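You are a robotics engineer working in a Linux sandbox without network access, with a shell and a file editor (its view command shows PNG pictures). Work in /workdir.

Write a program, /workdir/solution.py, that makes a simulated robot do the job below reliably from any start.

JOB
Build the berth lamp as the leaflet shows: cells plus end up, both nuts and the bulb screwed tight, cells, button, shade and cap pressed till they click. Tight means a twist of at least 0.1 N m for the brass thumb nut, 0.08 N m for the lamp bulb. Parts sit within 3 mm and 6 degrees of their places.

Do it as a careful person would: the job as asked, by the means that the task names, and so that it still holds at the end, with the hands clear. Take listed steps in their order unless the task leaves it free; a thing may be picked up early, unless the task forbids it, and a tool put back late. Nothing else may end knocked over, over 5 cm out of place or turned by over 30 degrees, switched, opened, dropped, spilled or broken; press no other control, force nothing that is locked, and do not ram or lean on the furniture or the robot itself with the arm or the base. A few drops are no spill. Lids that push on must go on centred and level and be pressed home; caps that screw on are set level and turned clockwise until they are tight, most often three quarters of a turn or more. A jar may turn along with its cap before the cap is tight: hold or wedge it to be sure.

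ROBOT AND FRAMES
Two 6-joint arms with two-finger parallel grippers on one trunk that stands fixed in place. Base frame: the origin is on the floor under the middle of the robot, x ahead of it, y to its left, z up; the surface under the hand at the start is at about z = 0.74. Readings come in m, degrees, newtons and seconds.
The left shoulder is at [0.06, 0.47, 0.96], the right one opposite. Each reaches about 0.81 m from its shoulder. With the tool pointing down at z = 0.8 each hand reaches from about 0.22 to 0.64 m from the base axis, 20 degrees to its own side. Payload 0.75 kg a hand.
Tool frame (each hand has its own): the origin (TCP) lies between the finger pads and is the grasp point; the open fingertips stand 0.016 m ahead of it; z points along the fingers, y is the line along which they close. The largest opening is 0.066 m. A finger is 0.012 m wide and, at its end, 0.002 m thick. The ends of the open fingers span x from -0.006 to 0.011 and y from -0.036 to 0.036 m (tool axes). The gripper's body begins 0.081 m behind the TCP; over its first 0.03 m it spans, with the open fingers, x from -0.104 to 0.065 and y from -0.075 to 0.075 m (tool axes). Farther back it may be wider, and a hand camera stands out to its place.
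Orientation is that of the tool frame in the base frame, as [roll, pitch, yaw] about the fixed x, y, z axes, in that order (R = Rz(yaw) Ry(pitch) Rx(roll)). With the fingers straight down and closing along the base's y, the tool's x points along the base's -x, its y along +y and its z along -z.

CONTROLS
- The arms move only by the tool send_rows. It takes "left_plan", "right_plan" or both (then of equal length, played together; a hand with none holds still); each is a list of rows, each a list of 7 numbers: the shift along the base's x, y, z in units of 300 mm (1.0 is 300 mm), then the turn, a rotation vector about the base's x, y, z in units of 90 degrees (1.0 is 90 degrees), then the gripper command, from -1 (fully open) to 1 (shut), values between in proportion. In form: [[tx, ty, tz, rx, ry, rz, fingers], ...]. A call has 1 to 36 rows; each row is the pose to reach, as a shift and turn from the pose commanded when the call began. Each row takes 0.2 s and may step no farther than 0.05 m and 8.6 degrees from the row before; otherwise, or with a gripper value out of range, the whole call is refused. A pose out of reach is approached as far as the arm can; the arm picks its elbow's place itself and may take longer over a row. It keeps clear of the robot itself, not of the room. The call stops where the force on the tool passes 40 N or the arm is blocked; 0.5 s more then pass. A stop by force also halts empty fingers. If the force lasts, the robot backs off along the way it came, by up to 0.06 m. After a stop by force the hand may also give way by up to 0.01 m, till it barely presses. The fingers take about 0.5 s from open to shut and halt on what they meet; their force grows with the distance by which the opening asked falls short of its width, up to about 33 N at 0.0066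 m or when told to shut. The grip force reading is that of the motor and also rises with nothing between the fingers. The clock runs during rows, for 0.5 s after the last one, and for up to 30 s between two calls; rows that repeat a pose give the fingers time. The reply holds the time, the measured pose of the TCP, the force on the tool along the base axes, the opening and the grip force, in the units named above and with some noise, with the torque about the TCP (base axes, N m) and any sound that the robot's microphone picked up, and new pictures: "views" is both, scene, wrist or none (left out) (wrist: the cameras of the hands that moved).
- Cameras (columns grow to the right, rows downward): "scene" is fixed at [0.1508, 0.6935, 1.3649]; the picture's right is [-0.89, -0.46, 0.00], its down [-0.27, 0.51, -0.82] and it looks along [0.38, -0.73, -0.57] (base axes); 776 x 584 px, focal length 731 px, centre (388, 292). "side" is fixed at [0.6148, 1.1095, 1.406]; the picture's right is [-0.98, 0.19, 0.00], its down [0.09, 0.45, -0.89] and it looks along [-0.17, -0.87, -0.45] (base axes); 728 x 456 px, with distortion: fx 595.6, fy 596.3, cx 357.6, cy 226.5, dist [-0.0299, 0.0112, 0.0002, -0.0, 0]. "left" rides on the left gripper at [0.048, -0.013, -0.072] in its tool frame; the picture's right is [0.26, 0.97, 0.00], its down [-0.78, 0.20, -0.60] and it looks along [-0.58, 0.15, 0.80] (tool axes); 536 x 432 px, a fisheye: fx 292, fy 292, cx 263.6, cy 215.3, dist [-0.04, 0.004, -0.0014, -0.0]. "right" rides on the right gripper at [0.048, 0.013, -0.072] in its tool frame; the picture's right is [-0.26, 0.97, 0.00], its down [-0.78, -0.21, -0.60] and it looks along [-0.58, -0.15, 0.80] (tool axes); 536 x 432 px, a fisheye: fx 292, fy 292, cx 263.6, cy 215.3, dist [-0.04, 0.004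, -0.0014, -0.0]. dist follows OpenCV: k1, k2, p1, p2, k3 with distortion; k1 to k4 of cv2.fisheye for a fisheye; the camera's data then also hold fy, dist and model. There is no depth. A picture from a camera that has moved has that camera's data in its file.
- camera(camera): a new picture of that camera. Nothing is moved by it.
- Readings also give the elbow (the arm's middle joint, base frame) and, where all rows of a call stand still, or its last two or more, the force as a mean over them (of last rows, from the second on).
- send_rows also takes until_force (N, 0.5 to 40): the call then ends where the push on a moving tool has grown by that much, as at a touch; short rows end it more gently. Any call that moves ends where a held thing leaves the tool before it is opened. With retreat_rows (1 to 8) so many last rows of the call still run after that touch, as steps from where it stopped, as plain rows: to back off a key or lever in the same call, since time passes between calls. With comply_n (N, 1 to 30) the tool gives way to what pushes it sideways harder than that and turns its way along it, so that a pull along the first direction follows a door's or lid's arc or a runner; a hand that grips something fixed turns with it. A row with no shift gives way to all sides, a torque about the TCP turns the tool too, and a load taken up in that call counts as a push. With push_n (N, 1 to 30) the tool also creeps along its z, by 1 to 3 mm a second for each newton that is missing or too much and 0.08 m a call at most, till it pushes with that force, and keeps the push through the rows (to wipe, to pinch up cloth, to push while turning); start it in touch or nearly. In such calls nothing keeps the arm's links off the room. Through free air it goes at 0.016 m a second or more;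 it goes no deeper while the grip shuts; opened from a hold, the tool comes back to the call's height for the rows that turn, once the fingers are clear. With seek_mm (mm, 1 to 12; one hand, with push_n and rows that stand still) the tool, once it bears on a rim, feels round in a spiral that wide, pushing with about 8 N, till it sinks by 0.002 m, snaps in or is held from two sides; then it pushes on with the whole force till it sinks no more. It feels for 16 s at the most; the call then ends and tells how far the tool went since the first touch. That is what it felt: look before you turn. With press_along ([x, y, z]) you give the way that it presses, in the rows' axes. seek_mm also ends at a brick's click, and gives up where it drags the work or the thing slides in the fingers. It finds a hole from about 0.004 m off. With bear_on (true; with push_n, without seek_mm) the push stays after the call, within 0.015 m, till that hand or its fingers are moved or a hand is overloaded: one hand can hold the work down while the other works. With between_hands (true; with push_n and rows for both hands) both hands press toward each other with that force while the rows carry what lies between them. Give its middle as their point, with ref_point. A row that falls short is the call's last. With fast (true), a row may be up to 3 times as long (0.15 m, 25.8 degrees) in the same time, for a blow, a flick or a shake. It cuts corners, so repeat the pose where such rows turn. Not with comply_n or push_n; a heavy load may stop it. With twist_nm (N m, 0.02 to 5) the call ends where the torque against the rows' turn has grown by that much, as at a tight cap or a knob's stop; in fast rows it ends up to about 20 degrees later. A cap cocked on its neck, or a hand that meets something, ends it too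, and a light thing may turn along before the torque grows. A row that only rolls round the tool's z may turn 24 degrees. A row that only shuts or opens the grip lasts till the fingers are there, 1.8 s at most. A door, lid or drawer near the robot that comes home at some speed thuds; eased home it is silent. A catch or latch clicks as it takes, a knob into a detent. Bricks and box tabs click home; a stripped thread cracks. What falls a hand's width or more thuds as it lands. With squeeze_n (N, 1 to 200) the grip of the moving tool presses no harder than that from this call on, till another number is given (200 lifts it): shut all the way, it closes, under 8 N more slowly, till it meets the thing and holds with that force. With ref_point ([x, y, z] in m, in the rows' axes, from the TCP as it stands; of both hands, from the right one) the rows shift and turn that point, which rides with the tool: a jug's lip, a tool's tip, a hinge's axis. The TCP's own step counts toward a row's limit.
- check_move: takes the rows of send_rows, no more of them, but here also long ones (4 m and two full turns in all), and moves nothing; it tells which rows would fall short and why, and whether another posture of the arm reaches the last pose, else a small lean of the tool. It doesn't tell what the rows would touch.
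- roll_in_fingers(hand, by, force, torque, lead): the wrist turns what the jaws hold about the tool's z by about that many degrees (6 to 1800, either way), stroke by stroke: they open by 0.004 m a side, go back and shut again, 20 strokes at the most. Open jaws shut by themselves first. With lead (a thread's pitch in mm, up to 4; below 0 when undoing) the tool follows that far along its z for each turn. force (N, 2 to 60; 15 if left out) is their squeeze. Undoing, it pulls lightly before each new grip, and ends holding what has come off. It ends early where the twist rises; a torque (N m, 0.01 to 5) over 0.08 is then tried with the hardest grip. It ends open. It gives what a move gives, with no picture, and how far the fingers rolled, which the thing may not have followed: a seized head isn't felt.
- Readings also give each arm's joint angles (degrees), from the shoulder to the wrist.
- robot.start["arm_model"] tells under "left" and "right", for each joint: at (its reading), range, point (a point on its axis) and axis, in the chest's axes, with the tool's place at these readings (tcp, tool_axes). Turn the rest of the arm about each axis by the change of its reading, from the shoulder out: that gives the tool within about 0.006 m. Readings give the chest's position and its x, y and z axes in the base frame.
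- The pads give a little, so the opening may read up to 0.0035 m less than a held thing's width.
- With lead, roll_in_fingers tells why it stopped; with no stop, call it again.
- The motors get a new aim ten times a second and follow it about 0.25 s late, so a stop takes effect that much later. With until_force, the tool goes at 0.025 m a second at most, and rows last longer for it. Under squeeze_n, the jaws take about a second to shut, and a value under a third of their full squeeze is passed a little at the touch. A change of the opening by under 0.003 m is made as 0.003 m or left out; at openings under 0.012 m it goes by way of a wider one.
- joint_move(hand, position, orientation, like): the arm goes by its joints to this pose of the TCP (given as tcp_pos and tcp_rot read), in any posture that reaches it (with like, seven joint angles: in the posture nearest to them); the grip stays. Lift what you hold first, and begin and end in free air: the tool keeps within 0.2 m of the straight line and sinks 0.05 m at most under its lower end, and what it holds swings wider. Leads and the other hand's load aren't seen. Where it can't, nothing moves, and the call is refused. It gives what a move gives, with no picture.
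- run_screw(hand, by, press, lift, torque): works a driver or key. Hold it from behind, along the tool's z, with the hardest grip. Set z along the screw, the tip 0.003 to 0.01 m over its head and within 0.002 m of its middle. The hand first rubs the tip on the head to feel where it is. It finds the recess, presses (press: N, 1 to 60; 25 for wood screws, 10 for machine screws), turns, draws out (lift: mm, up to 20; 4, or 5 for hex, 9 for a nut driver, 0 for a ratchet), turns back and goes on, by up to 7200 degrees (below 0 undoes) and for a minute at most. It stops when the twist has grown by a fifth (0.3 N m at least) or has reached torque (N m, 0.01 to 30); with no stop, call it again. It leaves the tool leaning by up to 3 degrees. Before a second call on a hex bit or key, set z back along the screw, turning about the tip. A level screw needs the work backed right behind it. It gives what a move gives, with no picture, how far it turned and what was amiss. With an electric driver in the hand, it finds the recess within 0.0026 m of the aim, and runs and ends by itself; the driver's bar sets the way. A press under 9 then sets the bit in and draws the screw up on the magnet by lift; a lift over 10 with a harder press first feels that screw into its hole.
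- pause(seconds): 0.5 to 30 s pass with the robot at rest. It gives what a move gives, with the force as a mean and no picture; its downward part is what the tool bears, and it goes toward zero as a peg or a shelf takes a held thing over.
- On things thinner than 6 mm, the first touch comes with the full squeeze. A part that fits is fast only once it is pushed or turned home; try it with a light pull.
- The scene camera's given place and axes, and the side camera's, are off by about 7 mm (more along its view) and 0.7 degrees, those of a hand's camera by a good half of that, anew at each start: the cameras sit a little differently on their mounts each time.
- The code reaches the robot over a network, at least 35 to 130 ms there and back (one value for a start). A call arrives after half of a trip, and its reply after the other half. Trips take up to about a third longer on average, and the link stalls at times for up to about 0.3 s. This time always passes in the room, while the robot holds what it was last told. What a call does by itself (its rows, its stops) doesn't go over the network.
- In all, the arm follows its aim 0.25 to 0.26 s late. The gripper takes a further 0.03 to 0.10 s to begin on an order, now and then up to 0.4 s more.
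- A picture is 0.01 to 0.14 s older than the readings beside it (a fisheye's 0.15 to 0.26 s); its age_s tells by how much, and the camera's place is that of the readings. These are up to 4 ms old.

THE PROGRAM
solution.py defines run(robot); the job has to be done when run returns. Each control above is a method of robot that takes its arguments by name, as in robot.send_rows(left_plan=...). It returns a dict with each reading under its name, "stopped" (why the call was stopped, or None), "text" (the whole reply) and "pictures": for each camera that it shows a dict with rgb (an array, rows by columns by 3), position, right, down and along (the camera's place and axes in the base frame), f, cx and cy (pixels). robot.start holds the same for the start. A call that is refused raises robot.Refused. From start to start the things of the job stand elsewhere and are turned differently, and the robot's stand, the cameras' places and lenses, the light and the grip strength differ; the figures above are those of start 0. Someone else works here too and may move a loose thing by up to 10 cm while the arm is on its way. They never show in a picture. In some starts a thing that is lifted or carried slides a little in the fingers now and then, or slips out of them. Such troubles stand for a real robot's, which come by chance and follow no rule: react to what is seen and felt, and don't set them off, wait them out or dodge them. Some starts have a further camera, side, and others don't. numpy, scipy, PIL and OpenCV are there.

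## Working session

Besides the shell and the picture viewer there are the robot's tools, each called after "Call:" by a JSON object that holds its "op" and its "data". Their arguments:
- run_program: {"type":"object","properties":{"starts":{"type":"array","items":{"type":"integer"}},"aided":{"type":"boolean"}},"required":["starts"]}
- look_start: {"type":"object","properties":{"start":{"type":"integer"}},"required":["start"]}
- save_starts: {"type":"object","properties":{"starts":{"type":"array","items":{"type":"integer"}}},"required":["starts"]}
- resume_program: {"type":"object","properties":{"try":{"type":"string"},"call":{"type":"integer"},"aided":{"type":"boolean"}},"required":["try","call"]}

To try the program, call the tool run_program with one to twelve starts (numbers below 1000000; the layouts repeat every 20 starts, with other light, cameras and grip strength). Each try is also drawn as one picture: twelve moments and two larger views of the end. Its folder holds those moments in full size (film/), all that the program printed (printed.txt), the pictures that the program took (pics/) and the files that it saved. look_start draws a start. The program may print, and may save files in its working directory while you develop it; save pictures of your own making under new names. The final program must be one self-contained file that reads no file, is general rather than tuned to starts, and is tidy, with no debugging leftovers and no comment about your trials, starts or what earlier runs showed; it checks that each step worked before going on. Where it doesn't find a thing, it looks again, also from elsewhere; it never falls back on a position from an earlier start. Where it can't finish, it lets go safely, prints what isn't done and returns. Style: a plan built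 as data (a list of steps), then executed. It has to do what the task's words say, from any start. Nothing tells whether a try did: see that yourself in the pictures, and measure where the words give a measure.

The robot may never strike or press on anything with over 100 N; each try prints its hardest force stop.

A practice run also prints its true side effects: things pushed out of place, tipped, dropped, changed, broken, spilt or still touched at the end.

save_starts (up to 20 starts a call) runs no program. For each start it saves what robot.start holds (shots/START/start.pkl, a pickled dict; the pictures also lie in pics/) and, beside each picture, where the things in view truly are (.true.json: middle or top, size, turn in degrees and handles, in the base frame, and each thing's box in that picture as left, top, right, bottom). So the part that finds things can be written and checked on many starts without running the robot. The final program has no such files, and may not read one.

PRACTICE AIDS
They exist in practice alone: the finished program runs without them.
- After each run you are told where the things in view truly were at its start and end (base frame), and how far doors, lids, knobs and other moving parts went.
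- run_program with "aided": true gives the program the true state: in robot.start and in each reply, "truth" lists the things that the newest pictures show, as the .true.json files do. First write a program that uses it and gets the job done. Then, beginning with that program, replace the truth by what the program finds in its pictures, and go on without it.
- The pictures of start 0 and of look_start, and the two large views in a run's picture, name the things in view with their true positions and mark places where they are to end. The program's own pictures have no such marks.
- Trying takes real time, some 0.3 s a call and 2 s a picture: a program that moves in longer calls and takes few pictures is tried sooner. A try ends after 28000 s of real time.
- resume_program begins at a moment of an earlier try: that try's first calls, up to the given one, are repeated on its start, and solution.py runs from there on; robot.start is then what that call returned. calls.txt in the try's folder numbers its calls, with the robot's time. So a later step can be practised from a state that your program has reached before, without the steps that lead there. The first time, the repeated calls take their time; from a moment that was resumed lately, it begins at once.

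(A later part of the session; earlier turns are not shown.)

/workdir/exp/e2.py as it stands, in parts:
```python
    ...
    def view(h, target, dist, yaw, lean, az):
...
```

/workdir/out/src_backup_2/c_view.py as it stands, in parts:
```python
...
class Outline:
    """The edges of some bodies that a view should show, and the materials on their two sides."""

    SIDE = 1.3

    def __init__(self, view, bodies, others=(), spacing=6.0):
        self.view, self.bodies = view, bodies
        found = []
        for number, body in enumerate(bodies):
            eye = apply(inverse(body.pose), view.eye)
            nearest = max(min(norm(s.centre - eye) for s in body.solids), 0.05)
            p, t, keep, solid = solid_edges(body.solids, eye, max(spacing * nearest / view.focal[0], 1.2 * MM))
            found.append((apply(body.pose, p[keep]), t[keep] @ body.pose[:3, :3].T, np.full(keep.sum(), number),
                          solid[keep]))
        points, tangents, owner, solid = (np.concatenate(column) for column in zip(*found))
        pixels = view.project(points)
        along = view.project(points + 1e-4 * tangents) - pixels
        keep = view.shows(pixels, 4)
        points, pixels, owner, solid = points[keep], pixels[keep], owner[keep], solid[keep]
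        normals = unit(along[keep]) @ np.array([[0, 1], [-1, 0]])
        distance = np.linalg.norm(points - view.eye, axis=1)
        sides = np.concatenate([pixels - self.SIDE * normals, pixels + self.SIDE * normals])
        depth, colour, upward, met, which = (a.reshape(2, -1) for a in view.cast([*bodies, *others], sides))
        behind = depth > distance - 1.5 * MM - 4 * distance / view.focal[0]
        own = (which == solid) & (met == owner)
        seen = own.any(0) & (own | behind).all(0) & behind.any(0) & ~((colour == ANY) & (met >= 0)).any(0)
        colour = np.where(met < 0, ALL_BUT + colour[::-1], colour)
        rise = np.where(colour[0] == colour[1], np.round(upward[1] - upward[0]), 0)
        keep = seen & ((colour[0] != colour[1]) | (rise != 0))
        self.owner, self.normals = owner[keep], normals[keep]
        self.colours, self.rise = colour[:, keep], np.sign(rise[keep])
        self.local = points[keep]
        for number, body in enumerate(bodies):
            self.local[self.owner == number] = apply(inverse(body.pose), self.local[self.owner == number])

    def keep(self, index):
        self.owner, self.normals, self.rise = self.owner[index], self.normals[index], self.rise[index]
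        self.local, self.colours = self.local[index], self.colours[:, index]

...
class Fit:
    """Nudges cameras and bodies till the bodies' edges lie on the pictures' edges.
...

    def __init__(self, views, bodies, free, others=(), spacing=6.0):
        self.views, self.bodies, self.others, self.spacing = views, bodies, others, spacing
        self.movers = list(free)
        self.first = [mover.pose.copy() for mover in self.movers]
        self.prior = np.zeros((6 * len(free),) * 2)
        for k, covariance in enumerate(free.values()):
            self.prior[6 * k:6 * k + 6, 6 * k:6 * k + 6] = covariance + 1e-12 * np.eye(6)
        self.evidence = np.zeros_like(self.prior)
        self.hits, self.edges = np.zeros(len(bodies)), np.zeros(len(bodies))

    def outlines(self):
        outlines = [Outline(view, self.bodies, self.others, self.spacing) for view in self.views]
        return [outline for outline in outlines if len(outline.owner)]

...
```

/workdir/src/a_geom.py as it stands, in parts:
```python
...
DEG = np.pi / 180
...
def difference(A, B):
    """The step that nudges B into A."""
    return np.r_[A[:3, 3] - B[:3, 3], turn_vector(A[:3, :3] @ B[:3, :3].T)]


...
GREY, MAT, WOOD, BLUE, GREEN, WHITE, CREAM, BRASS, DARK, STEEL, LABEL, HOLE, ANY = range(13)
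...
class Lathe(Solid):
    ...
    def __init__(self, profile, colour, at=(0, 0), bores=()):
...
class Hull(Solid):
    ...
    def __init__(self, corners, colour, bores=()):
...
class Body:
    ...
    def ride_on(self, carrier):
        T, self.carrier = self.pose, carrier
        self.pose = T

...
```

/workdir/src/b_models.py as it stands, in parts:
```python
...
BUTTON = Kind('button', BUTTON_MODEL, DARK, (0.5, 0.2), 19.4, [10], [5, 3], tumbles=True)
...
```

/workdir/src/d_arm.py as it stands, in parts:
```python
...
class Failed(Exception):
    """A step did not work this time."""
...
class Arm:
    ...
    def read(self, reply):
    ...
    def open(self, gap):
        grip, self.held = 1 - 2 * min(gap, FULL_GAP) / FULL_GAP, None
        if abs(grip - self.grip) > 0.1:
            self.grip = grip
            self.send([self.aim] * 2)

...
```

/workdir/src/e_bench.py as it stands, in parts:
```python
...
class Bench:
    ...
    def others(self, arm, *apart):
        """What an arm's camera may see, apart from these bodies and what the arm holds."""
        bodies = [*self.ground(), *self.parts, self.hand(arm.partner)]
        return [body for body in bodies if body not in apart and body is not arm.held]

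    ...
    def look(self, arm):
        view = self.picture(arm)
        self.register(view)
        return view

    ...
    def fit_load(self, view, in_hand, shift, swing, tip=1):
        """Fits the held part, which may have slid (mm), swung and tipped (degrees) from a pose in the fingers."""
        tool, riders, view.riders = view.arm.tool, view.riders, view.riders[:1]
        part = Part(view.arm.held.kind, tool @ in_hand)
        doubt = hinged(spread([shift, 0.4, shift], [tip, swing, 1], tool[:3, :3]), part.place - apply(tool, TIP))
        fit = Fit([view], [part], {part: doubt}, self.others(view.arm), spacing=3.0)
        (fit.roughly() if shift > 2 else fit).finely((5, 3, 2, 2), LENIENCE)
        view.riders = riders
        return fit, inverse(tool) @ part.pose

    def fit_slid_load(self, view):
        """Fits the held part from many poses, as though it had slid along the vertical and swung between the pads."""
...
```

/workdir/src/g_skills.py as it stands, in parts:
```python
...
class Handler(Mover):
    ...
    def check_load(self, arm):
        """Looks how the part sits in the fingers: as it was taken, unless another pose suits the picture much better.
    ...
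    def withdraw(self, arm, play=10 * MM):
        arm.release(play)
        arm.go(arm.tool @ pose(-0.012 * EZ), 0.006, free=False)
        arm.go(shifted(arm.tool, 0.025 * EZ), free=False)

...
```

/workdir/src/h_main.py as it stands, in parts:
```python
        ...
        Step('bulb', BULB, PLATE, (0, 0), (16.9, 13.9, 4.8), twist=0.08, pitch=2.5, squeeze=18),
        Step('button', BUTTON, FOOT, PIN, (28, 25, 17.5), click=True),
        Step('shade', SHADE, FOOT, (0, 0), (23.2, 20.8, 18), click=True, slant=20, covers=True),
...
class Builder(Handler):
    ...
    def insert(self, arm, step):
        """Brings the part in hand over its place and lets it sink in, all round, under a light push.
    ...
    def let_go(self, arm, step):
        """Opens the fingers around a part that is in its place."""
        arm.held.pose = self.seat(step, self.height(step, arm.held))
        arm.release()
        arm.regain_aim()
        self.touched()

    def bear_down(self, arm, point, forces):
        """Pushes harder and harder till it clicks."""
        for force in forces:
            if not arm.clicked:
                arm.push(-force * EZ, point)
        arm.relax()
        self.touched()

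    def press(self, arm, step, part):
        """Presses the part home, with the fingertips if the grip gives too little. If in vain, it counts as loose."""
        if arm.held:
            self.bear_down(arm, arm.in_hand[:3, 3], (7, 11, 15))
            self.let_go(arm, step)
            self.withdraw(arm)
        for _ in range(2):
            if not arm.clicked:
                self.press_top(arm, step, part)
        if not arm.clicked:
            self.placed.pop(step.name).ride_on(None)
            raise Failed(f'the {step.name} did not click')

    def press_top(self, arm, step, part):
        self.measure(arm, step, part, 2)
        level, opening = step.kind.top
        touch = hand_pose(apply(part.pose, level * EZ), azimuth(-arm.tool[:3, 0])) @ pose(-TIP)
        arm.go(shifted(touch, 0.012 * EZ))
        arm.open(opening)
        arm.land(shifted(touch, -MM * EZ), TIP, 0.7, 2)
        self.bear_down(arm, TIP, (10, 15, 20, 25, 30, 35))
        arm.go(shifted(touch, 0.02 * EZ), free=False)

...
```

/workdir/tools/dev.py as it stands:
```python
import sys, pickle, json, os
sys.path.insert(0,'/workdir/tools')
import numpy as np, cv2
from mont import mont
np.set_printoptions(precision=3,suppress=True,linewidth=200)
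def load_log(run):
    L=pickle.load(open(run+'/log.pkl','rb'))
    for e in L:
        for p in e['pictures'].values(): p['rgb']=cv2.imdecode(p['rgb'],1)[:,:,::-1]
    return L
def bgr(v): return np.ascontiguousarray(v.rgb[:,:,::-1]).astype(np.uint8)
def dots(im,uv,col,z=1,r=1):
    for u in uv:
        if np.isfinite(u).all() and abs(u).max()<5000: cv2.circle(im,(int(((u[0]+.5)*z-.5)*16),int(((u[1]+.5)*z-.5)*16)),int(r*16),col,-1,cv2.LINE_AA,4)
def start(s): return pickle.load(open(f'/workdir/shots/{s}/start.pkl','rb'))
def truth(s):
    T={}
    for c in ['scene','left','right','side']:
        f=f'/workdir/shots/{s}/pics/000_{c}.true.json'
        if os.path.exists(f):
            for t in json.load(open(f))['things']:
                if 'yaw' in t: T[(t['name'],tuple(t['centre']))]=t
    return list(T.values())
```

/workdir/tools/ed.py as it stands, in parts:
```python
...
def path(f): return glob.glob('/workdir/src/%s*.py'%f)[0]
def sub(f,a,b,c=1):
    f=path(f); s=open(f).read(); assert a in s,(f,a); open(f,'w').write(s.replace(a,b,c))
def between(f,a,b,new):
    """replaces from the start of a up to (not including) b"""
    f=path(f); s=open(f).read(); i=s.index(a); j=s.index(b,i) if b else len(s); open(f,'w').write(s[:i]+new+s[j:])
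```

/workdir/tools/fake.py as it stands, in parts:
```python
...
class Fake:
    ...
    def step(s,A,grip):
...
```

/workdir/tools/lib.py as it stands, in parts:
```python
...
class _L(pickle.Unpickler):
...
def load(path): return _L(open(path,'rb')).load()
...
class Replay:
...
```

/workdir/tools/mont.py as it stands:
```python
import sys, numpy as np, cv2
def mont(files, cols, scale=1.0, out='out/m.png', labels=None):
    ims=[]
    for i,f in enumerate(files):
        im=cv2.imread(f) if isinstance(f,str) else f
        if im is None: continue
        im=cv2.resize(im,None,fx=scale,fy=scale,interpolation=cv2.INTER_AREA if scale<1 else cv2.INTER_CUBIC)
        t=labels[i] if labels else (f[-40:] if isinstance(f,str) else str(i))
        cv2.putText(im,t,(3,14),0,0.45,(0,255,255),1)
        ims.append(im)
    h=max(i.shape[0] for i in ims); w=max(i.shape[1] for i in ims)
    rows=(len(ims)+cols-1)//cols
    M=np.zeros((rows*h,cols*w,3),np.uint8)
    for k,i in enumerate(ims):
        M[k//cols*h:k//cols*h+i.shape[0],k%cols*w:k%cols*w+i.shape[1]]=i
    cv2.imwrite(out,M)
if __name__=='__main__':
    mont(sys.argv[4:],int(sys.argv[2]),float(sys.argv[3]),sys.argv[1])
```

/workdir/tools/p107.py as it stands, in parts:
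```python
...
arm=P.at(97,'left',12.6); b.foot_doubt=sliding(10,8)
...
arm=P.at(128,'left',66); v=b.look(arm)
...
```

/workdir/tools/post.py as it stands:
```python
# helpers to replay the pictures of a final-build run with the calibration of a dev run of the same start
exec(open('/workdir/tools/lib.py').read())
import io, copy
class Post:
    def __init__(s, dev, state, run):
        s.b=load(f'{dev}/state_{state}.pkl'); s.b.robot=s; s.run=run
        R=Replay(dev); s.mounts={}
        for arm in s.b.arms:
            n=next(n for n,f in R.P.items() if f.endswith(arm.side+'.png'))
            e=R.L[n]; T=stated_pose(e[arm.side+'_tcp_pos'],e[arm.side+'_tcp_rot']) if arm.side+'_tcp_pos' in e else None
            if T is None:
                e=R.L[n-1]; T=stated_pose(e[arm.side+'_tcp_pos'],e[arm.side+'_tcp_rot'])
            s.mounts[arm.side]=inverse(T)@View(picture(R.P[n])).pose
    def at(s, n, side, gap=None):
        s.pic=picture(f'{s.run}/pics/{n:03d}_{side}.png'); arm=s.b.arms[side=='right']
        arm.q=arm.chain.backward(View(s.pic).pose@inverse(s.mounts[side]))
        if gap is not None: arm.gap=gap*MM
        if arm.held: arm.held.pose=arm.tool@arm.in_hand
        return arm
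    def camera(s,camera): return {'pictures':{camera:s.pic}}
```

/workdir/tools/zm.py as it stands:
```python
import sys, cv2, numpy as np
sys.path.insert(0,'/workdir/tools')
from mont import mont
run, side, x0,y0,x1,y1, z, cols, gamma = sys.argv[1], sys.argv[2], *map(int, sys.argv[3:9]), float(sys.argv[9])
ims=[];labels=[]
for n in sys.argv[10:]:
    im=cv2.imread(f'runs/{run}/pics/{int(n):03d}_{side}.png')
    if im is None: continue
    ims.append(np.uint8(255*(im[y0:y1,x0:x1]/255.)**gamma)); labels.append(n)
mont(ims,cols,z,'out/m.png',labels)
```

```bash
cd /workdir && export OPENBLAS_NUM_THREADS=1 && cat tools/lib.py && time python tools/p109.py; ls runs | tail -20
```

```text
import sys, os, pickle, json, glob
sys.path.insert(0,'/workdir/tools')
import numpy as np, cv2
from mont import mont
from dev import dots, bgr, start, truth
_F=['a_geom','b_models','palette','c_view','d_arm','e_bench']+[os.path.basename(f)[:-3] for f in sorted(glob.glob('/workdir/src/[f-y]_*.py'))]
exec(''.join(open('/workdir/src/%s.py'%f).read() for f in _F))
np.set_printoptions(precision=2,suppress=True,linewidth=200)
U=np.repeat([MM,DEG],3)
class _L(pickle.Unpickler):
    def persistent_load(s, name): return None if name == 'REC' else globals()[name]
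def load(path): return _L(open(path,'rb')).load()
def picture(f):
    p=json.load(open(f[:-4]+'.json')); p['rgb']=cv2.imread(f)[:,:,::-1]; return p
def pics_of(run):
    """call number -> picture file, for camera calls"""
    L=pickle.load(open(run+'/log.pkl','rb'))
    files=sorted((f for f in glob.glob(run+'/pics/*.png') if not os.path.basename(f).startswith('000')),key=lambda f:int(os.path.basename(f).split('_')[0]))
    cams=[e for e in L if e['call']=='camera']
    return {e['n']:f for e,f in zip(cams,files)}
def overlay(view,bodies,others=(),z=1.5,gain=1.25):
    im=cv2.resize(np.clip(view.rgb[:,:,::-1]*gain,0,255).astype(np.uint8),None,fx=z,fy=z,interpolation=cv2.INTER_CUBIC)
    o=Outline(view,bodies,others,5.0)
    if len(o.owner):
        px=view.project(o.points()); off,tr=o.search(px,2,LENIENCE); good=(tr>.25)&(abs(off)<1)
        dots(im,px[good],(0,255,0),z,0.9); dots(im,px[~good],(0,0,255),z,0.9)
    return im
class Replay:
    def __init__(s,run):
        s.L={e['n']:e for e in pickle.load(open(run+'/log.pkl','rb'))}; s.P=pics_of(run); s.n=0
        s.start=start(int(run.split('start')[-1])%20) if os.path.exists('/workdir/shots/%s/start.pkl'%run.split('start')[-1]) else None
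    def camera(s,camera): return {'pictures':{camera:picture(s.P[s.n])}}

def turn_onto(a, b):
    """The least turn that takes direction a to direction b."""
    a, b = unit(a), unit(b)
    axis = np.cross(a, b)
    if norm(axis) < 1e-9 and a @ b < 0:
        axis = 1e-9 * unit(np.cross(a, EX if abs(a[0]) < 0.9 else EY))
    return turn(axis / max(norm(axis), 1e-15) * np.arctan2(norm(axis), a @ b))


def wrap(angle):
    return (angle + np.pi) % (2 * np.pi) - np.pi

_load0=_L.load
def _load(s):
    o=_load0(s)
    if hasattr(o,'arms'): o.arms[0].partner,o.arms[1].partner=o.arms[::-1]
    return o
_L.load=_load
Bench.other=lambda s,a:a.partner
0.7075575027382256 [335.05  26.55 740.09] -1.2477176408052109
0.732749178532311 [335.11  26.52 740.1 ] -1.2545824129384988
True [ 0.38 -0.12  0.75]
972
     load 0.5 share 0.64 [53.] [83] vs grip [ 0.24 -0.    0.49 -0.19 -0.28  0.  ]
     load 2 share 0.65 [55.] [85] vs grip [-0.06 -0.11  1.36 -0.27  0.68  0.03]
     load 5 share 0.75 [62.] [83] vs grip [-0.18 -0.18  1.78 -0.22  1.75  0.05]
     load 1 share 0.37 [38.] [103] vs grip [ -4.22  -1.36  10.72   3.75 -18.7   -0.49]
     load 1 share 0.31 [33.] [107] vs grip [ -4.03  -1.59  10.75   4.35 -14.13  -0.36]
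     load 1 share 0.21 [21.] [99] vs grip [-1.52 -0.18 11.58 -0.   -6.01  0.03]
     load 1 share 0.17 [15.] [88] vs grip [ 0.25  0.43 12.14 -1.6   0.16 -0.  ]
     load 1 share 0.18 [14.] [76] vs grip [ 1.71  0.65 12.19 -2.15  5.73 -0.11]
     load 1 share 0.20 [14.] [70] vs grip [ 3.51  0.21 12.1  -0.68 12.02 -0.08]
     load 1 share 0.15 [11.] [73] vs grip [ 5.44  0.69 11.98 -1.9  18.2  -0.3 ]
     load 1 share 0.45 [43.] [96] vs grip [ -3.13  -0.89   7.7    2.19 -18.56  -0.24]
     load 1 share 0.41 [41.] [101] vs grip [ -3.12  -1.3    7.9    3.86 -13.37  -0.29]
     load 1 share 0.35 [35.] [99] vs grip [-2.89 -1.29  7.8   3.65 -7.79 -0.11]
     load 1 share 0.20 [18.] [92] vs grip [-0.07  0.09  8.95 -0.59 -0.08  0.  ]
     load 1 share 0.20 [14.] [70] vs grip [ 1.3   0.32  9.2  -1.17  5.77 -0.07]
     load 1 share 0.24 [16.] [67] vs grip [ 2.71  0.48  9.27 -1.33 11.96 -0.17]
     load 1 share 0.21 [14.] [68] vs grip [ 4.03  0.56  8.92 -1.67 17.78 -0.28]
     load 1 share 0.39 [38.] [97] vs grip [ -2.16  -0.7    5.     2.05 -17.39  -0.19]
     load 1 share 0.66 [62.] [94] vs grip [-1.66 -0.69  3.82  1.88 -6.96 -0.05]
     load 1 share 0.70 [62.] [89] vs grip [-1.58 -0.68  4.37  1.71 -3.82  0.01]
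     load 1 share 0.70 [59.] [84] vs grip [-1.53 -0.73  4.94  1.78 -0.57  0.08]
     load 1 share 0.75 [48.] [64] vs grip [-1.07 -0.51  4.74  2.18  5.28  0.11]
     load 1 share 0.24 [14.] [58] vs grip [ 1.15  0.13  5.44 -0.64 11.39 -0.07]
     load 1 share 0.16 [10.] [62] vs grip [ 2.34  0.25  5.57 -0.73 17.27 -0.14]
     load 1 share 0.44 [42.] [96] vs grip [ -2.21   0.4    1.74  -3.01 -15.72   0.35]
     load 1 share 0.47 [40.] [86] vs grip [-1.   -0.43  1.09  1.67 -6.18 -0.02]
     load 1 share 0.64 [53.] [83] vs grip [-0.58 -0.34  1.98  2.66 -1.78 -0.11]
     load 1 share 0.83 [68.] [82] vs grip [-0.45 -0.29  2.48  0.77  2.38  0.03]
     load 1 share 0.90 [57.] [63] vs grip [-0.28 -0.28  2.71  0.16  5.23  0.05]
     load 1 share 0.84 [49.] [58] vs grip [ 0.09 -0.17  2.97 -1.27 10.24 -0.05]
     load 1 share 0.73 [40.] [55] vs grip [ 0.8  -0.07  2.8  -1.51 16.55 -0.16]
     load 1 share 0.45 [41.] [92] vs grip [ -0.45  -0.04  -1.43   1.21 -12.48  -0.21]
     load 1 share 0.62 [55.] [89] vs grip [ 0.16  0.04 -0.84  0.49 -7.3  -0.07]
     load 1 share 0.62 [50.] [81] vs grip [ 0.11 -0.02 -0.01  0.26 -4.26  0.01]
     load 1 share 0.63 [53.] [84] vs grip [ 0.09  0.01  0.79 -0.63 -0.72  0.02]
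     load 1 share 0.78 [51.] [65] vs grip [ 0.19 -0.02  1.43 -0.9   3.36 -0.02]
     load 1 share 0.74 [45.] [61] vs grip [ 0.86  0.28  1.69 -3.6  10.9  -0.31]
     load 1 share 0.47 [28.] [59] vs grip [ 1.72  0.35  1.28 -4.52 18.66 -0.6 ]
     load 1 share 0.61 [55.] [90] vs grip [  0.87   0.22  -3.4    1.44 -13.01  -0.26]
     load 1 share 0.64 [58.] [91] vs grip [  0.91   0.21  -2.88   1.3  -10.89  -0.17]
     load 1 share 0.56 [48.] [85] vs grip [ 0.99  0.2  -2.52 -2.06 -6.73  0.06]
     load 1 share 0.46 [36.] [79] vs grip [ 1.18  0.26 -2.27 -1.75 -0.79 -0.04]
     load 1 share 0.42 [24.] [57] vs grip [ 1.5   0.2  -2.11 -0.09  5.61 -0.04]
     load 1 share 0.35 [18.] [52] vs grip [ 1.83  0.14 -1.93  0.6  11.33  0.02]
     load 1 share 0.10 [5.] [50] vs grip [ 0.85  0.01 -2.42  0.01 17.98  0.  ]
     load 1 share 0.58 [52.] [90] vs grip [  1.92   0.37  -5.86   2.71 -16.39  -0.43]
     load 1 share 0.21 [20.] [95] vs grip [  0.49  -0.08  -6.43  -1.43 -11.84   0.15]
     load 1 share 0.24 [19.] [80] vs grip [ 0.04 -0.02 -6.33 -0.26 -6.2   0.02]
     load 1 share 0.17 [13.] [77] vs grip [ 0.33 -0.02 -5.98 -0.65 -1.22  0.02]
     load 1 share 0.15 [8.] [53] vs grip [ 0.08  0.06 -5.66  0.61  5.88  0.02]
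     load 1 share 0.17 [9.] [53] vs grip [-0.23  0.08 -5.52  0.32 12.    0.02]
     load 1 share 0.16 [8.] [49] vs grip [-0.21  0.15 -5.22  1.74 18.2   0.22]
   reg 0.8881987577639752 [134.   0.   0.   0.   0.   0.   9.   0.   0.] [335.14  26.55 740.09] -1.4313316766794315
   watched [  51.8  -150.03   26.7 ] tilt 2.4 tip z [  53.95 -151.18   34.19]
974
     load 0.5 share 0.70 [47.] [67] vs grip [-0.48 -0.28  2.37  0.72  2.47  0.03]
     load 2 share 0.74 [48.] [65] vs grip [-0.37 -0.31  2.63  0.64  4.74  0.03]
   reg 0.7660377358490567 [  0.  13.   0.   0.   0.  26. 164.   0.   0.] [335.39  25.38 740.07] -1.5783806842690282
   watched [-78.01   3.25  44.6 ] tilt 2.8 tip z [-75.5    2.86  51.95]
976
     load 0.5 share 0.69 [54.] [78] vs grip [-0.42 -0.31  2.36  0.8   2.24  0.04]
     load 2 share 0.75 [59.] [79] vs grip [-0.24 -0.24  1.78  0.76  0.96  0.03]
   reg 0.7478260869565218 [ 0. 75.  0.  0.  0.  7. 89.  1.  0.] [335.59  24.96 740.08] -1.9089084341520413
   watched [-77.63  -1.06  33.77] tilt 3.5 tip z [-74.53  -1.37  40.87]
979
     load 0.5 share 0.70 [57.] [81] vs grip [-0.41 -0.32  2.34  0.92  2.37  0.03]
     load 2 share 0.77 [63.] [82] vs grip [-0.22 -0.25  1.72  0.76  0.95  0.03]
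   reg 0.7444933920704846 [ 0. 78.  0.  0.  0. 10. 75.  6.  0.] [335.15  24.86 740.04] -1.9723854320758014
   watched [-76.24   0.94  32.2 ] tilt 3.4 tip z [-73.19   0.54  39.3 ]
985
     load 0.5 share 0.69 [56.] [81] vs grip [-0.45 -0.32  2.34  0.89  2.31  0.04]
     load 2 share 0.74 [61.] [82] vs grip [-0.27 -0.28  1.83  0.93  1.07  0.03]
   reg 0.7464788732394366 [ 0. 78.  0.  0.  0.  5. 70.  6.  0.] [335.4   25.09 739.97] -1.9458140709004552
   watched [-76.6    0.68  25.32] tilt 3.8 tip z [-73.45   0.3   32.39]
False 0.01746767156778284
030_start83
030_start88
030_start90
030_start95
031_start78
032_start78
033_start100
033_start101
033_start102
033_start103
033_start104
033_start105
033_start106
033_start107
033_start108
033_start109
033_start110
033_start111
034_start107
034_start109
real	0m3.229s
user	0m3.160s
sys	0m0.076s
```

```bash
cd /workdir && export OPENBLAS_NUM_THREADS=1 && cat > tools/btn3.py <<'E'
# the held button fitted widely, with and without same-colour edges: offsets from the pose as it was taken
exec(open('/workdir/tools/lib.py').read())
import io, collections
_o=Fit.outlines
def sil(s):
    out=_o(s)
    if getattr(Fit,'SIL',0) and len(s.bodies)==1:
        for o in out: o.keep(o.rise==0)
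    return [o for o in out if len(o.owner)]
Fit.outlines=sil
for run in sys.argv[1:]:
    if not os.path.exists(run+'/looks.pkl'): continue
    K=load(run+'/looks.pkl'); R=Replay(run); c=0
    for n in sorted(K):
        b=_L(io.BytesIO(K[n][0])).load(); b.robot=R; R.n=n; arm=b.arms[K[n][1]=='right']
        if not arm.held or arm.held.kind is not BUTTON: continue
        c+=1
        if c>2: continue
        v=b.look(arm); s=f'{run[5:]} {n}'
        for Fit.SIL in (0,1):
            f0,h0=b.fit_load(v,arm.as_taken,0.5,1); f,h=b.fit_slid_load(v); d=difference(h,arm.as_taken)/U
            s+=' | %.2f/%d -> %.2f/%d dx %4.1f dz %4.1f sw %5.1f'%(f0.share,f0.hits.sum(),f.share,f.hits.sum(),d[0],d[2],d[4])
        Fit.SIL=0
        print(s)
E
ls -d runs/02[5-9]* runs/03[1-4]* | while read r; do [ -f $r/looks.pkl ] && echo $r; done | tr '\n' ' '; time python tools/btn3.py $(ls -d runs/02[4-9]* runs/03[1-4]*) 2>&1 | tail -70
```

```text
runs/025_start14 runs/025_start15 runs/025_start16 runs/025_start17 runs/025_start18 runs/025_start19 runs/027_start45 runs/027_start48 runs/027_start50 runs/027_start52 runs/027_start55 runs/027_start59 runs/028_start61 runs/028_start62 runs/028_start63 runs/028_start66 runs/028_start71 runs/028_start75 runs/028_start76 runs/028_start79 runs/029_start63 runs/031_start78 runs/032_start78 runs/034_start107 runs/034_start109 024_start11 922 | 0.72/53 -> 0.80/57 dx -1.3 dz  3.3 sw  -3.5 | 0.88/51 -> 0.93/55 dx -0.0 dz  0.3 sw   0.7
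024_start11 925 | 0.64/50 -> 0.71/55 dx -0.1 dz  0.3 sw   0.5 | 0.79/46 -> 0.83/48 dx -0.0 dz  0.2 sw   0.4
024_start13 917 | 0.76/65 -> 0.80/66 dx -0.7 dz  1.4 sw   0.9 | 0.98/50 -> 0.98/54 dx -0.3 dz -0.4 sw  -4.2
024_start13 920 | 0.51/41 -> 0.76/47 dx -0.6 dz  2.0 sw   5.8 | 0.85/41 -> 0.92/45 dx -0.6 dz  2.0 sw   5.8
024_start9 900 | 0.72/61 -> 0.88/78 dx -1.9 dz  5.0 sw   1.7 | 0.94/50 -> 0.86/57 dx -1.3 dz  1.7 sw  -7.9
024_start9 903 | 0.60/50 -> 0.86/49 dx  0.3 dz  2.5 sw  16.5 | 0.98/49 -> 0.96/53 dx -0.5 dz -0.4 sw  -3.3
025_start14 890 | 0.57/52 -> 0.68/65 dx -1.2 dz  2.3 sw  -4.6 | 0.78/43 -> 0.94/60 dx -1.2 dz  2.2 sw  -5.0
025_start14 892 | 0.65/56 -> 0.73/64 dx -0.8 dz  1.6 sw   0.3 | 0.94/50 -> 0.94/59 dx -2.0 dz  4.0 sw  -3.8
025_start16 957 | 0.88/71 -> 0.96/80 dx -0.6 dz  0.5 sw  -1.2 | 0.94/47 -> 1.00/50 dx  0.3 dz -2.5 sw   2.7
025_start16 960 | 0.68/39 -> 0.83/49 dx -0.7 dz  0.4 sw  -1.5 | 0.81/34 -> 0.77/48 dx -1.0 dz  0.4 sw   8.9
025_start17 932 | 0.79/67 -> 0.81/68 dx -0.3 dz  0.4 sw   0.3 | 0.96/50 -> 0.92/56 dx -0.4 dz -1.1 sw  -6.9
025_start17 935 | 0.53/44 -> 0.75/47 dx -0.6 dz  2.0 sw   5.9 | 0.86/43 -> 0.88/44 dx -0.2 dz  0.1 sw   0.2
025_start18 61 | 0.73/61 -> 0.77/66 dx -1.1 dz  0.3 sw   0.0 | 0.98/49 -> 0.95/59 dx -0.3 dz -3.1 sw -10.3
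025_start18 63 | 0.73/61 -> 0.75/66 dx -1.0 dz  0.2 sw  -0.3 | 0.90/45 -> 0.87/54 dx -0.4 dz -3.0 sw -10.6
027_start45 826 | 0.77/57 -> 0.81/61 dx -1.4 dz  0.1 sw  -0.3 | 0.89/34 -> 0.86/32 dx -1.2 dz -0.5 sw   0.7
027_start45 829 | 0.65/47 -> 0.89/62 dx -2.0 dz  1.6 sw  -3.2 | 0.98/53 -> 0.98/54 dx -1.4 dz  0.0 sw   0.4
027_start48 925 | 0.80/68 -> 0.83/70 dx -1.0 dz  1.5 sw   0.6 | 0.98/51 -> 0.95/60 dx  0.2 dz -2.8 sw -10.1
027_start48 928 | 0.49/34 -> 0.78/40 dx -0.9 dz  2.4 sw   4.8 | 0.97/32 -> 0.97/32 dx -0.5 dz  0.2 sw  -0.4
027_start50 935 | 0.81/65 -> 0.84/67 dx -0.9 dz  1.6 sw   0.6 | 0.98/49 -> 0.98/57 dx  0.4 dz -3.1 sw -10.8
027_start50 938 | 0.51/36 -> 0.81/43 dx -0.5 dz  3.0 sw   5.2 | 0.88/36 -> 0.98/43 dx -0.2 dz  0.2 sw  -5.3
027_start52 895 | 0.54/58 -> 0.63/64 dx -3.5 dz  1.4 sw -10.5 | 0.92/55 -> 0.97/60 dx -1.4 dz -0.7 sw  -7.0
027_start52 897 | 0.59/64 -> 0.68/73 dx -2.3 dz  4.8 sw   1.7 | 0.98/58 -> 0.98/58 dx  0.1 dz -0.2 sw  -0.3
027_start55 999 | 0.81/67 -> 0.87/72 dx -1.1 dz  1.5 sw  -0.1 | 0.94/49 -> 0.95/58 dx  0.3 dz -3.1 sw -12.0
027_start55 1002 | 0.63/38 -> 0.66/40 dx -1.4 dz  2.2 sw   0.2 | 1.00/28 -> 0.92/34 dx  0.3 dz -3.6 sw -16.4
028_start61 935 | 0.74/64 -> 0.88/65 dx -1.0 dz  5.0 sw   3.7 | 0.93/53 -> 0.95/62 dx  1.1 dz -3.0 sw  -8.6
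028_start61 937 | 0.60/45 -> 0.83/48 dx  0.1 dz  2.1 sw   6.1 | 0.93/42 -> 1.00/46 dx  0.5 dz  0.6 sw   2.8
028_start62 898 | 0.81/66 -> 0.89/72 dx -1.0 dz  2.2 sw  -0.2 | 0.76/38 -> 0.94/48 dx  0.6 dz -2.1 sw   3.1
028_start62 900 | 0.67/35 -> 0.83/43 dx -0.9 dz -0.2 sw  17.9 | 0.79/30 -> 0.91/43 dx -0.9 dz -0.2 sw  18.0
028_start63 850 | 0.72/60 -> 0.75/64 dx -0.4 dz -0.3 sw  -2.6 | 0.94/49 -> 1.00/57 dx  0.3 dz -2.4 sw  -7.3
028_start63 853 | 0.66/54 -> 0.89/56 dx -0.7 dz  2.0 sw   5.5 | 0.96/47 -> 0.98/50 dx -0.4 dz  2.3 sw  10.3
028_start66 938 | 0.72/63 -> 0.75/66 dx -0.3 dz  0.6 sw  -0.6 | 0.96/51 -> 0.98/58 dx -0.2 dz -0.9 sw  -6.5
028_start66 941 | 0.52/44 -> 0.81/50 dx -0.3 dz  2.5 sw   9.6 | 0.94/47 -> 0.94/50 dx -0.2 dz  2.5 sw   9.5
028_start71 900 | 0.56/40 -> 0.76/54 dx -2.5 dz  4.9 sw  -5.3 | 0.75/42 -> 0.95/55 dx -0.9 dz  1.7 sw   0.6
028_start71 903 | 0.70/38 -> 0.86/48 dx -1.1 dz  0.8 sw  -6.5 | 1.00/33 -> 1.00/33 dx -0.1 dz -0.0 sw  -0.8
028_start75 933 | 0.79/65 -> 0.80/66 dx -0.1 dz -0.2 sw   0.0 | 0.96/48 -> 0.98/52 dx  0.4 dz -2.5 sw  -6.7
028_start75 936 | 0.61/49 -> 0.62/57 dx  0.4 dz -3.4 sw -10.8 | 0.81/39 -> 0.85/50 dx  0.4 dz -3.4 sw -10.5
028_start76 932 | 0.53/41 -> 0.73/54 dx -1.9 dz  2.1 sw  -3.1 | 0.80/40 -> 0.88/44 dx -1.5 dz  1.2 sw  -0.4
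028_start76 934 | 0.74/51 -> 0.93/64 dx -0.1 dz  1.0 sw   0.6 | 0.92/49 -> 0.93/50 dx -0.2 dz  0.7 sw   2.0
028_start79 955 | 0.72/61 -> 0.73/62 dx -0.3 dz  0.3 sw  -0.9 | 0.93/50 -> 0.93/56 dx -0.3 dz -1.1 sw  -6.9
028_start79 958 | 0.62/46 -> 0.77/40 dx -0.3 dz  2.4 sw  10.5 | 0.93/37 -> 0.95/41 dx  1.1 dz -5.4 sw -12.9
034_start107 827 | 0.80/70 -> 0.83/70 dx -0.4 dz  0.2 sw   0.5 | 0.95/53 -> 0.96/53 dx -0.3 dz  0.0 sw  -0.2
034_start107 830 | 0.58/45 -> 0.75/43 dx -0.5 dz  1.2 sw   5.7 | 0.91/42 -> 0.98/42 dx  0.3 dz -2.6 sw  -6.8
034_start109 925 | 0.72/61 -> 0.73/67 dx -1.3 dz  4.9 sw  -0.6 | 0.96/51 -> 0.94/59 dx  1.1 dz -2.7 sw  -9.8
034_start109 927 | 0.59/49 -> 0.78/49 dx  0.1 dz  2.6 sw   7.4 | 0.88/45 -> 0.89/51 dx  1.0 dz -1.9 sw  -6.7
real	0m51.574s
user	0m51.217s
sys	0m0.184s
```

```bash
cd /workdir && export OPENBLAS_NUM_THREADS=1 && python - <<'E'
exec(open('/workdir/tools/ed.py').read())
sub('c','''    """The edges of some bodies that a view should show, and the materials on their two sides."""
''','''    """The edges of some bodies that a view should show, and the materials on their two sides.

    Creases, which have the same material on both sides, should be brighter on the side that faces up.
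    """
''')
sub('c','def __init__(self, view, bodies, others=(), spacing=6.0):','def __init__(self, view, bodies, others=(), spacing=6.0, creases=True):')
sub('c','rise = np.where(colour[0] == colour[1], np.round(upward[1] - upward[0]), 0)','rise = np.where(creases & (colour[0] == colour[1]), np.round(upward[1] - upward[0]), 0)')
sub('c','''    def __init__(self, views, bodies, free, others=(), spacing=6.0):
        self.views, self.bodies, self.others, self.spacing = views, bodies, others, spacing
''','''    def __init__(self, views, bodies, free, others=(), spacing=6.0, creases=True):
        self.views, self.bodies, self.others, self.spacing, self.creases = views, bodies, others, spacing, creases
''')
sub('c','Outline(view, self.bodies, self.others, self.spacing) for','Outline(view, self.bodies, self.others, self.spacing, self.creases) for')
sub('e','''{part: doubt}, self.others(view.arm), spacing=3.0)''','''{part: doubt}, self.others(view.arm), spacing=3.0, creases=part.kind.colour != DARK)''')
sub('h','(28, 25, 17.5)','(28, 22.5, 17.5)')
between('h','''    def press(self, arm, step, part):''','''    def press_top(''','''    def press(self, arm, step, part):
        """Presses the part home, with the fingertips if the grip gives too little.

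        If it cocks in the grip, or if all that is in vain, it counts as loose again.
        """
        if arm.held:
            self.bear_down(arm, arm.in_hand[:3, 3], (7, 11, 15))
            if arm.clicked or not self.check_load(arm) or part.tilt < 12 * DEG:
                self.let_go(arm, step)
                self.withdraw(arm)
        for _ in range(2):
            if not arm.clicked and not arm.held:
                self.press_top(arm, step, part)
        if not arm.clicked:
            self.placed.pop(step.name).ride_on(None)
            raise Failed(f'the {step.name} did not click')

''')
E
python tools/p109.py | grep -v 'load 1 '; time python tools/slidetest.py runs/028_start6[1236] runs/034_start10*; cat tools/p107.py; cat src/a_geom.py | sed -n 200,338p
```

```text
0.7075575027382256 [335.05  26.55 740.09] -1.2477176408052109
0.732749178532311 [335.11  26.52 740.1 ] -1.2545824129384988
True [ 0.38 -0.12  0.75]
972
     load 0.5 share 1.00 [48.] [48] vs grip [ 0.28 -0.    0.5  -0.13 -0.4   0.  ]
   reg 0.8881987577639752 [134.   0.   0.   0.   0.   0.   9.   0.   0.] [335.14  26.55 740.09] -1.4313316766794315
   watched [  52.36 -150.56   28.68] tilt 0.6 tip z [  53.95 -151.18   34.19]
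974
     load 0.5 share 0.93 [43.] [46] vs grip [ 0.36  0.12  0.4   0.05 -0.17 -0.03]
   reg 0.7651515151515151 [  0.  15.   0.   0.   0.  26. 161.   0.   0.] [335.39  25.38 740.07] -1.6234069652636198
   watched [-77.16   2.74  46.59] tilt 1.2 tip z [-75.49   2.79  51.98]
976
     load 0.5 share 0.98 [45.] [46] vs grip [ 0.43  0.09  0.43  0.09 -0.17 -0.02]
   reg 0.7379912663755459 [ 0. 75.  0.  0.  0.  7. 86.  1.  0.] [335.58  24.95 740.09] -1.900729162000383
   watched [-76.61  -1.45  35.62] tilt 5.7 tip z [-74.53  -1.36  40.88]
979
     load 0.5 share 1.00 [48.] [48] vs grip [ 0.41  0.1   0.4   0.21 -0.12 -0.03]
   reg 0.7444933920704846 [ 0. 79.  0.  0.  0. 10. 74.  6.  0.] [335.16  24.86 740.04] -1.9699205595544942
   watched [-75.27   0.5   34.07] tilt 5.4 tip z [-73.2    0.54  39.3 ]
985
     load 0.5 share 0.90 [44.] [49] vs grip [ 0.43  0.13  0.44  0.12 -0.16 -0.03]
   reg 0.7417840375586855 [ 0. 78.  0.  0.  0.  6. 67.  7.  0.] [335.4   25.09 739.97] -1.9373620521168888
   watched [-75.55   0.22  27.13] tilt 5.9 tip z [-73.45   0.31  32.39]
False 0.017456419927194267
('button', 'none') 9 [1.]
('button', 'slide') 9 [0.33]
('button', 'swing') 9 [0.11]
('cell', 'none') 39 [1.]
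('cell', 'slide') 39 [0.79]
('cell', 'swing') 39 [0.85]
('contact plate', 'none') 8 [1.]
('contact plate', 'slide') 8 [1.]
('contact plate', 'swing') 8 [1.]
('lamp bulb', 'none') 9 [1.]
('lamp bulb', 'slide') 9 [1.]
('lamp bulb', 'swing') 9 [1.]
('lamp shade', 'none') 10 [1.]
('lamp shade', 'slide') 10 [1.]
('lamp shade', 'swing') 10 [1.]
('shade cap', 'none') 4 [1.]
('shade cap', 'slide') 4 [1.]
('shade cap', 'swing') 4 [1.]
('thumb nut', 'none') 26 [1.]
('thumb nut', 'slide') 26 [0.96]
('thumb nut', 'swing') 26 [0.96]
exec(open('/workdir/tools/post.py').read())
P=Post('runs/034_start107',91,'runs/033_start107'); b=P.b
arm=P.at(97,'left',12.6); b.foot_doubt=sliding(10,8)
b.foot.pose=shifted(b.foot.pose,np.array([0.335-0.341,0.031-0.02,0]))
for k in range(2): f=b.register(b.picture(arm)); print(f.share,b.foot.place,azimuth(b.foot.pose[:3,0])/DEG)
ims=[];lab=[]
arm=P.at(128,'left',66); v=b.look(arm)
cell=min((p for p in b.loose() if p.kind is CELL),key=lambda p:norm(p.middle-[.463,.18,.78])); print(cell.middle)
arm=P.at(132,'left',24); print(b.confirm(cell,b.look(arm)), cell.middle)
grip=grips_of(CELL,0)[0]
arm=P.at(138,'left',12.6)
arm.held=cell; arm.in_hand=arm.as_taken=inverse(grip.pose); 
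_fl=Bench.fit_load
def fl(s,v,h,sh,*an):
    r=_fl(s,v,h,sh,*an); print('     load',sh,'share %.2f'%r[0].share,r[0].hits,r[0].edges,'vs grip',difference(r[1],inverse(grip.pose))/U); return r
Bench.fit_load=fl
for n in map(int,sys.argv[1:]):
    arm=P.at(n,'left',12.6); b.touched(); print(n)
    Handler.check_load(b,arm)
    v=b.picture(arm); b.register(v)
    print('   watched',apply(inverse(b.foot.pose),cell.place)/MM,'tilt %.1f'%(cell.tilt/DEG),'tip z',apply(inverse(b.foot.pose),apply(arm.tool,TIP))/MM)
    v.riders=v.riders[:1]
    ims.append(overlay(v,[b.foot,cell],[o for o in b.others(arm) if o is not b.foot],3,1.8)[210:720,630:990]); lab.append(str(n))
mont(ims,5,1.0,'out/m.png',lab)

def line_points(a, b, spacing, keep):
    count = int(np.clip(round(norm(b - a) / spacing), 1, 70))
    points = a + (b - a) * ((np.arange(count) + 0.5) / count)[:, None]
    return points, np.tile(unit(b - a), (count, 1)), np.full(count, keep)


class Hull(Solid):
    """A convex solid with flat faces; corners in mm."""

    def __init__(self, corners, colour, bores=()):
        self.corners = np.array(corners, float) * MM
        self.colour, self.bores, self.at = colour, bores, np.zeros(3)
        hull = ConvexHull(self.corners)
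        self.planes = np.unique(hull.equations.round(7), axis=0)
        self.centre = (self.corners.min(0) + self.corners.max(0)) / 2
        self.reach = float(np.linalg.norm(self.corners - self.centre, axis=1).max())
        self.triangles, lines = self.corners[hull.simplices], {}
        for i, (face, others) in enumerate(zip(hull.simplices, hull.neighbors)):
            for k, j in enumerate(others):
                normals = hull.equations[[i, j], :3]
                if normals[0] @ normals[1] < 0.9995:
                    lines[tuple(sorted(np.delete(face, k)))] = normals
        self.lines = sorted(lines.items())

    def span(self, origin, rays):
        rate = rays @ self.planes[:, :3].T
        rate[np.abs(rate) < 1e-12] = 1e-12
        t = -(self.planes[:, :3] @ (origin - self.at) + self.planes[:, 3]) / rate
        entries = np.where(rate < 0, t, -np.inf)
        near, far = entries.max(1), np.where(rate > 0, t, np.inf).min(1)
        return np.where(near < far, near, np.inf), far, self.planes[entries.argmax(1), :3]

    def distance(self, points):
        return ((points - self.at) @ self.planes[:, :3].T + self.planes[:, 3]).max(1)

    def skin(self, spacing):
        random, found = np.random.default_rng(0), [self.corners]
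        found += [line_points(*self.corners[list(ends)], spacing, True)[0] for ends, _ in self.lines]
        for a, b, c in self.triangles:
            found.append(random.dirichlet([2, 2, 2], int(norm(np.cross(b - a, c - a)) / 2 / spacing ** 2)) @ [a, b, c])
        return np.vstack(found) + self.at

    def edges(self, eye, spacing):
        corners = self.corners + self.at
        return [line_points(corners[i], corners[j], spacing, (normals @ (eye - corners[i]) > 0).any())
                for (i, j), normals in self.lines]


def rod(radius, low, high, colour, at=(0, 0), bores=()):
    return Lathe([(radius, low), (radius, high)], colour, at, bores)


def prism(outline, low, high, colour, bores=()):
    return Hull([(x, y, z) for x, y in outline for z in (low, high)], colour, bores)


def block(length, width, low, high, colour, at=(0, 0), bores=()):
    outline = [(at[0] + a * length / 2, at[1] + b * width / 2) for a in (-1, 1) for b in (-1, 1)]
    return prism(outline, low, high, colour, bores)


def solid_edges(solids, eye, spacing):
    """Points, tangents, a may-be-seen flag and the solid's id along all edges of these solids."""
    found = []
    for solid in solids:
        edges = solid.edges(eye, spacing)
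        for bore in solid.bores:
            edges += [(*bore.circle(*end, spacing)[:2], True) for end in bore.profile[[0, -1]]]
        found += [(p, t, np.broadcast_to(keep, len(p)), np.full(len(p), id(solid))) for p, t, keep in edges]
    return [np.concatenate(column) for column in zip(*found)]


def cast(bodies, eye, rays):
    """What rays from eye meet first: range, colour, upward part of the normal, body's index, solid's id."""
    depth, colour, upward = np.full(len(rays), np.inf), np.full(len(rays), ANY), np.zeros(len(rays))
    owner, which = np.full(len(rays), -1), np.zeros(len(rays), np.int64)
    for number, body in enumerate(bodies):
        origin, local = apply(inverse(body.pose), eye), rays @ body.pose[:3, :3]
        for solid in body.solids:
            towards = solid.centre - origin
            along = local @ towards
            index = np.flatnonzero((towards @ towards - along ** 2 < solid.reach ** 2) & (along > -solid.reach))
            if not len(index):
                continue
            near, far, normal = solid.span(origin, local[index])
            shade, up = np.full(len(index), solid.colour), normal @ body.pose[2, :3]
            for bore in solid.bores:
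                enter, leave, _ = bore.span(origin, local[index])
                inside = np.isfinite(near) & (enter <= near + 1e-6) & (leave > near)
                near = np.where(inside, np.where(leave < far - 1e-6, leave, np.inf), near)
                shade[inside], up[inside] = bore.colour, 0
            first = (near > 0) & (near < depth[index])
            index = index[first]
            depth[index], colour[index], upward[index] = near[first], shade[first], up[first]
            owner[index], which[index] = number, id(solid)
    return depth, colour, upward, owner, which


class Body:
    """Solids at a pose. A body that has a carrier moves with it, and its seat is its pose on that."""

    def __init__(self, solids, at):
        self.solids, self.seat, self.carrier = solids, at, None

    @property
    def pose(self):
        return self.carrier.pose @ self.seat if self.carrier else self.seat

    @pose.setter
    def pose(self, T):
        self.seat = inverse(self.carrier.pose) @ T if self.carrier else T

    def ride_on(self, carrier):
        T, self.carrier = self.pose, carrier
        self.pose = T

    def moves_with(self, other):
        return self is other or bool(self.carrier) and self.carrier.moves_with(other)

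    @property
    def place(self):
        return self.pose[:3, 3]

    def distance(self, points, limit):
        """How far points lie from the body, as far as that is under limit."""
        local, least = apply(inverse(self.pose), points), np.full(len(points), limit)
        for solid in self.solids:
            near = np.flatnonzero(((local - solid.centre) ** 2).sum(1) < (solid.reach + limit) ** 2)
            if len(near):
                distance = solid.distance(local[near])
                for bore in solid.bores:
                    distance = np.maximum(distance, bore.profile[0, 0] - np.hypot(*(local[near] - bore.at)[:, :2].T))
                least[near] = np.minimum(least[near], distance)
        return least


def skin(solids, spacing):
    return np.vstack([solid.skin(spacing) for solid in solids])
real	2m45.513s
user	2m45.327s
sys	0m0.096s
```

```bash
cd /workdir && cat runs/033_start107/printed.txt runs/033_start109/printed.txt | cut -c1-200; ls runs/033_start107/pics | tail -30 | tr '\n' ' '; echo; ls runs/033_start109/pics | tail -60 | tr '\n' ' '; ls runs/034_start107 runs/034_start109; python tools/zm.py runs/033_start107 left 0 0 536 432 1 2 0.8 441 443
```

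```text
While fitting the middle cell: the middle cell did not click.
While fitting the middle cell: the cell is no longer where it was.
While fitting the near cell: no cell was found.
While fitting the near cell: no cell was found.
While fitting the near cell: no cell was found.
While fitting the near cell: no cell was found.
While fitting the near cell: no cell was found.
While fitting the near cell: no cell was found.
While fitting the near cell: no cell was found.
While fitting the near cell: no cell was found.
While fitting the near cell: no cell was found.
While fitting the near cell: no cell was found.
Not done: fitting the near cell, fitting the contact plate, fitting the left nut, fitting the right nut, fitting the bulb, fitting the button, fitting the shade, fitting the cap.
While fitting the button: the button did not click.
While fitting the button: no button was found.
While fitting the button: no button was found.
While fitting the button: no button was found.
While fitting the button: no button was found.
While fitting the button: no button was found.
While fitting the button: no button was found.
While fitting the button: no button was found.
While fitting the button: no button was found.
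While fitting the button: no button was found.
Not done: fitting the button, fitting the shade, fitting the cap.
923_right.json 923_right.png 928_left.json 928_left.png 932_right.json 932_right.png 935_left.json 935_left.png 938_right.json 938_right.png 941_left.json 941_left.png 944_right.json 944_right.png 947_left.json 947_left.png 950_right.json 950_right.png 953_left.json 953_left.png 956_right.json 956_right.png 959_left.json 959_left.png 962_right.json 962_right.png 966_left.json 966_left.png 969_right.json 969_right.png 
647_left.json 647_left.png 665_left.json 665_left.png 690_left.json 690_left.png 718_left.json 718_left.png 742_left.json 742_left.png 767_left.json 767_left.png 788_left.json 788_left.png 810_left.json 810_left.png 827_right.json 827_right.png 831_right.json 831_right.png 839_right.json 839_right.png 841_right.json 841_right.png 850_right.json 850_right.png 853_right.json 853_right.png 860_right.json 860_right.png 862_right.json 862_right.png 864_right.json 864_right.png 866_right.json 866_right.png 874_right.json 874_right.png 892_right.json 892_right.png 917_right.json 917_right.png 945_right.json 945_right.png 961_right.json 961_right.png 964_right.json 964_right.png 972_right.json 972_right.png 974_right.json 974_right.png 976_right.json 976_right.png 979_right.json 979_right.png 985_right.json 985_right.png 993_right.json 993_right.png runs/034_start107:
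calls.txt
detail.txt
film
film.png
fits.pkl
log.pkl
looks.pkl
moves.pkl
pics
printed.txt
solution.py
state_106.pkl
state_136.pkl
state_171.pkl
state_207.pkl
state_220.pkl
state_236.pkl
state_270.pkl
state_454.pkl
state_488.pkl
state_55.pkl
state_666.pkl
state_68.pkl
state_721.pkl
state_814.pkl
state_827.pkl
state_852.pkl
state_91.pkl

runs/034_start109:
calls.txt
detail.txt
film
film.png
fits.pkl
log.pkl
looks.pkl
moves.pkl
pics
printed.txt
solution.py
state_105.pkl
state_126.pkl
state_162.pkl
state_202.pkl
state_236.pkl
state_271.pkl
state_284.pkl
state_303.pkl
state_337.pkl
state_532.pkl
state_588.pkl
state_778.pkl
state_813.pkl
state_912.pkl
state_92.pkl
state_925.pkl
state_963.pkl[ WARN:0@0.007] global loadsave.cpp:275 findDecoder imread_('runs/runs/033_start107/pics/441_left.png'): can't open/read file: check file path/integrity
[ WARN:0@0.007] global loadsave.cpp:275 findDecoder imread_('runs/runs/033_start107/pics/443_left.png'): can't open/read file: check file path/integrity
Traceback (most recent call last):
  File "/workdir/tools/zm.py", line 10, in <module>
    mont(ims,cols,z,'out/m.png',labels)
    ~~~~^^^^^^^^^^^^^^^^^^^^^^^^^^^^^^^
  File "/workdir/tools/mont.py", line 11, in mont
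    h=max(i.shape[0] for i in ims); w=max(i.shape[1] for i in ims)
ValueError: max() iterable argument is empty
```

```bash
cd /workdir && python - <<'E'
import sys; sys.path.insert(0,'tools')
import cv2, numpy as np, glob, os
from mont import mont
fs=['runs/033_start107/pics/441_left.png','runs/033_start107/pics/443_left.png']
r=sorted(glob.glob('runs/033_start109/pics/1???_*.png'))
print([os.path.basename(f) for f in r[:14]])
fs+=r[:4]
mont([cv2.imread(f) for f in fs],3,1.0,'out/m.png',[os.path.basename(f) for f in fs])
E
```

```text
['1007_right.png', '1028_left.png', '1031_left.png', '1033_left.png', '1035_left.png', '1039_right.png', '1042_left.png', '1045_right.png', '1048_left.png', '1051_right.png', '1054_left.png', '1058_right.png', '1061_left.png', '1064_right.png']
```

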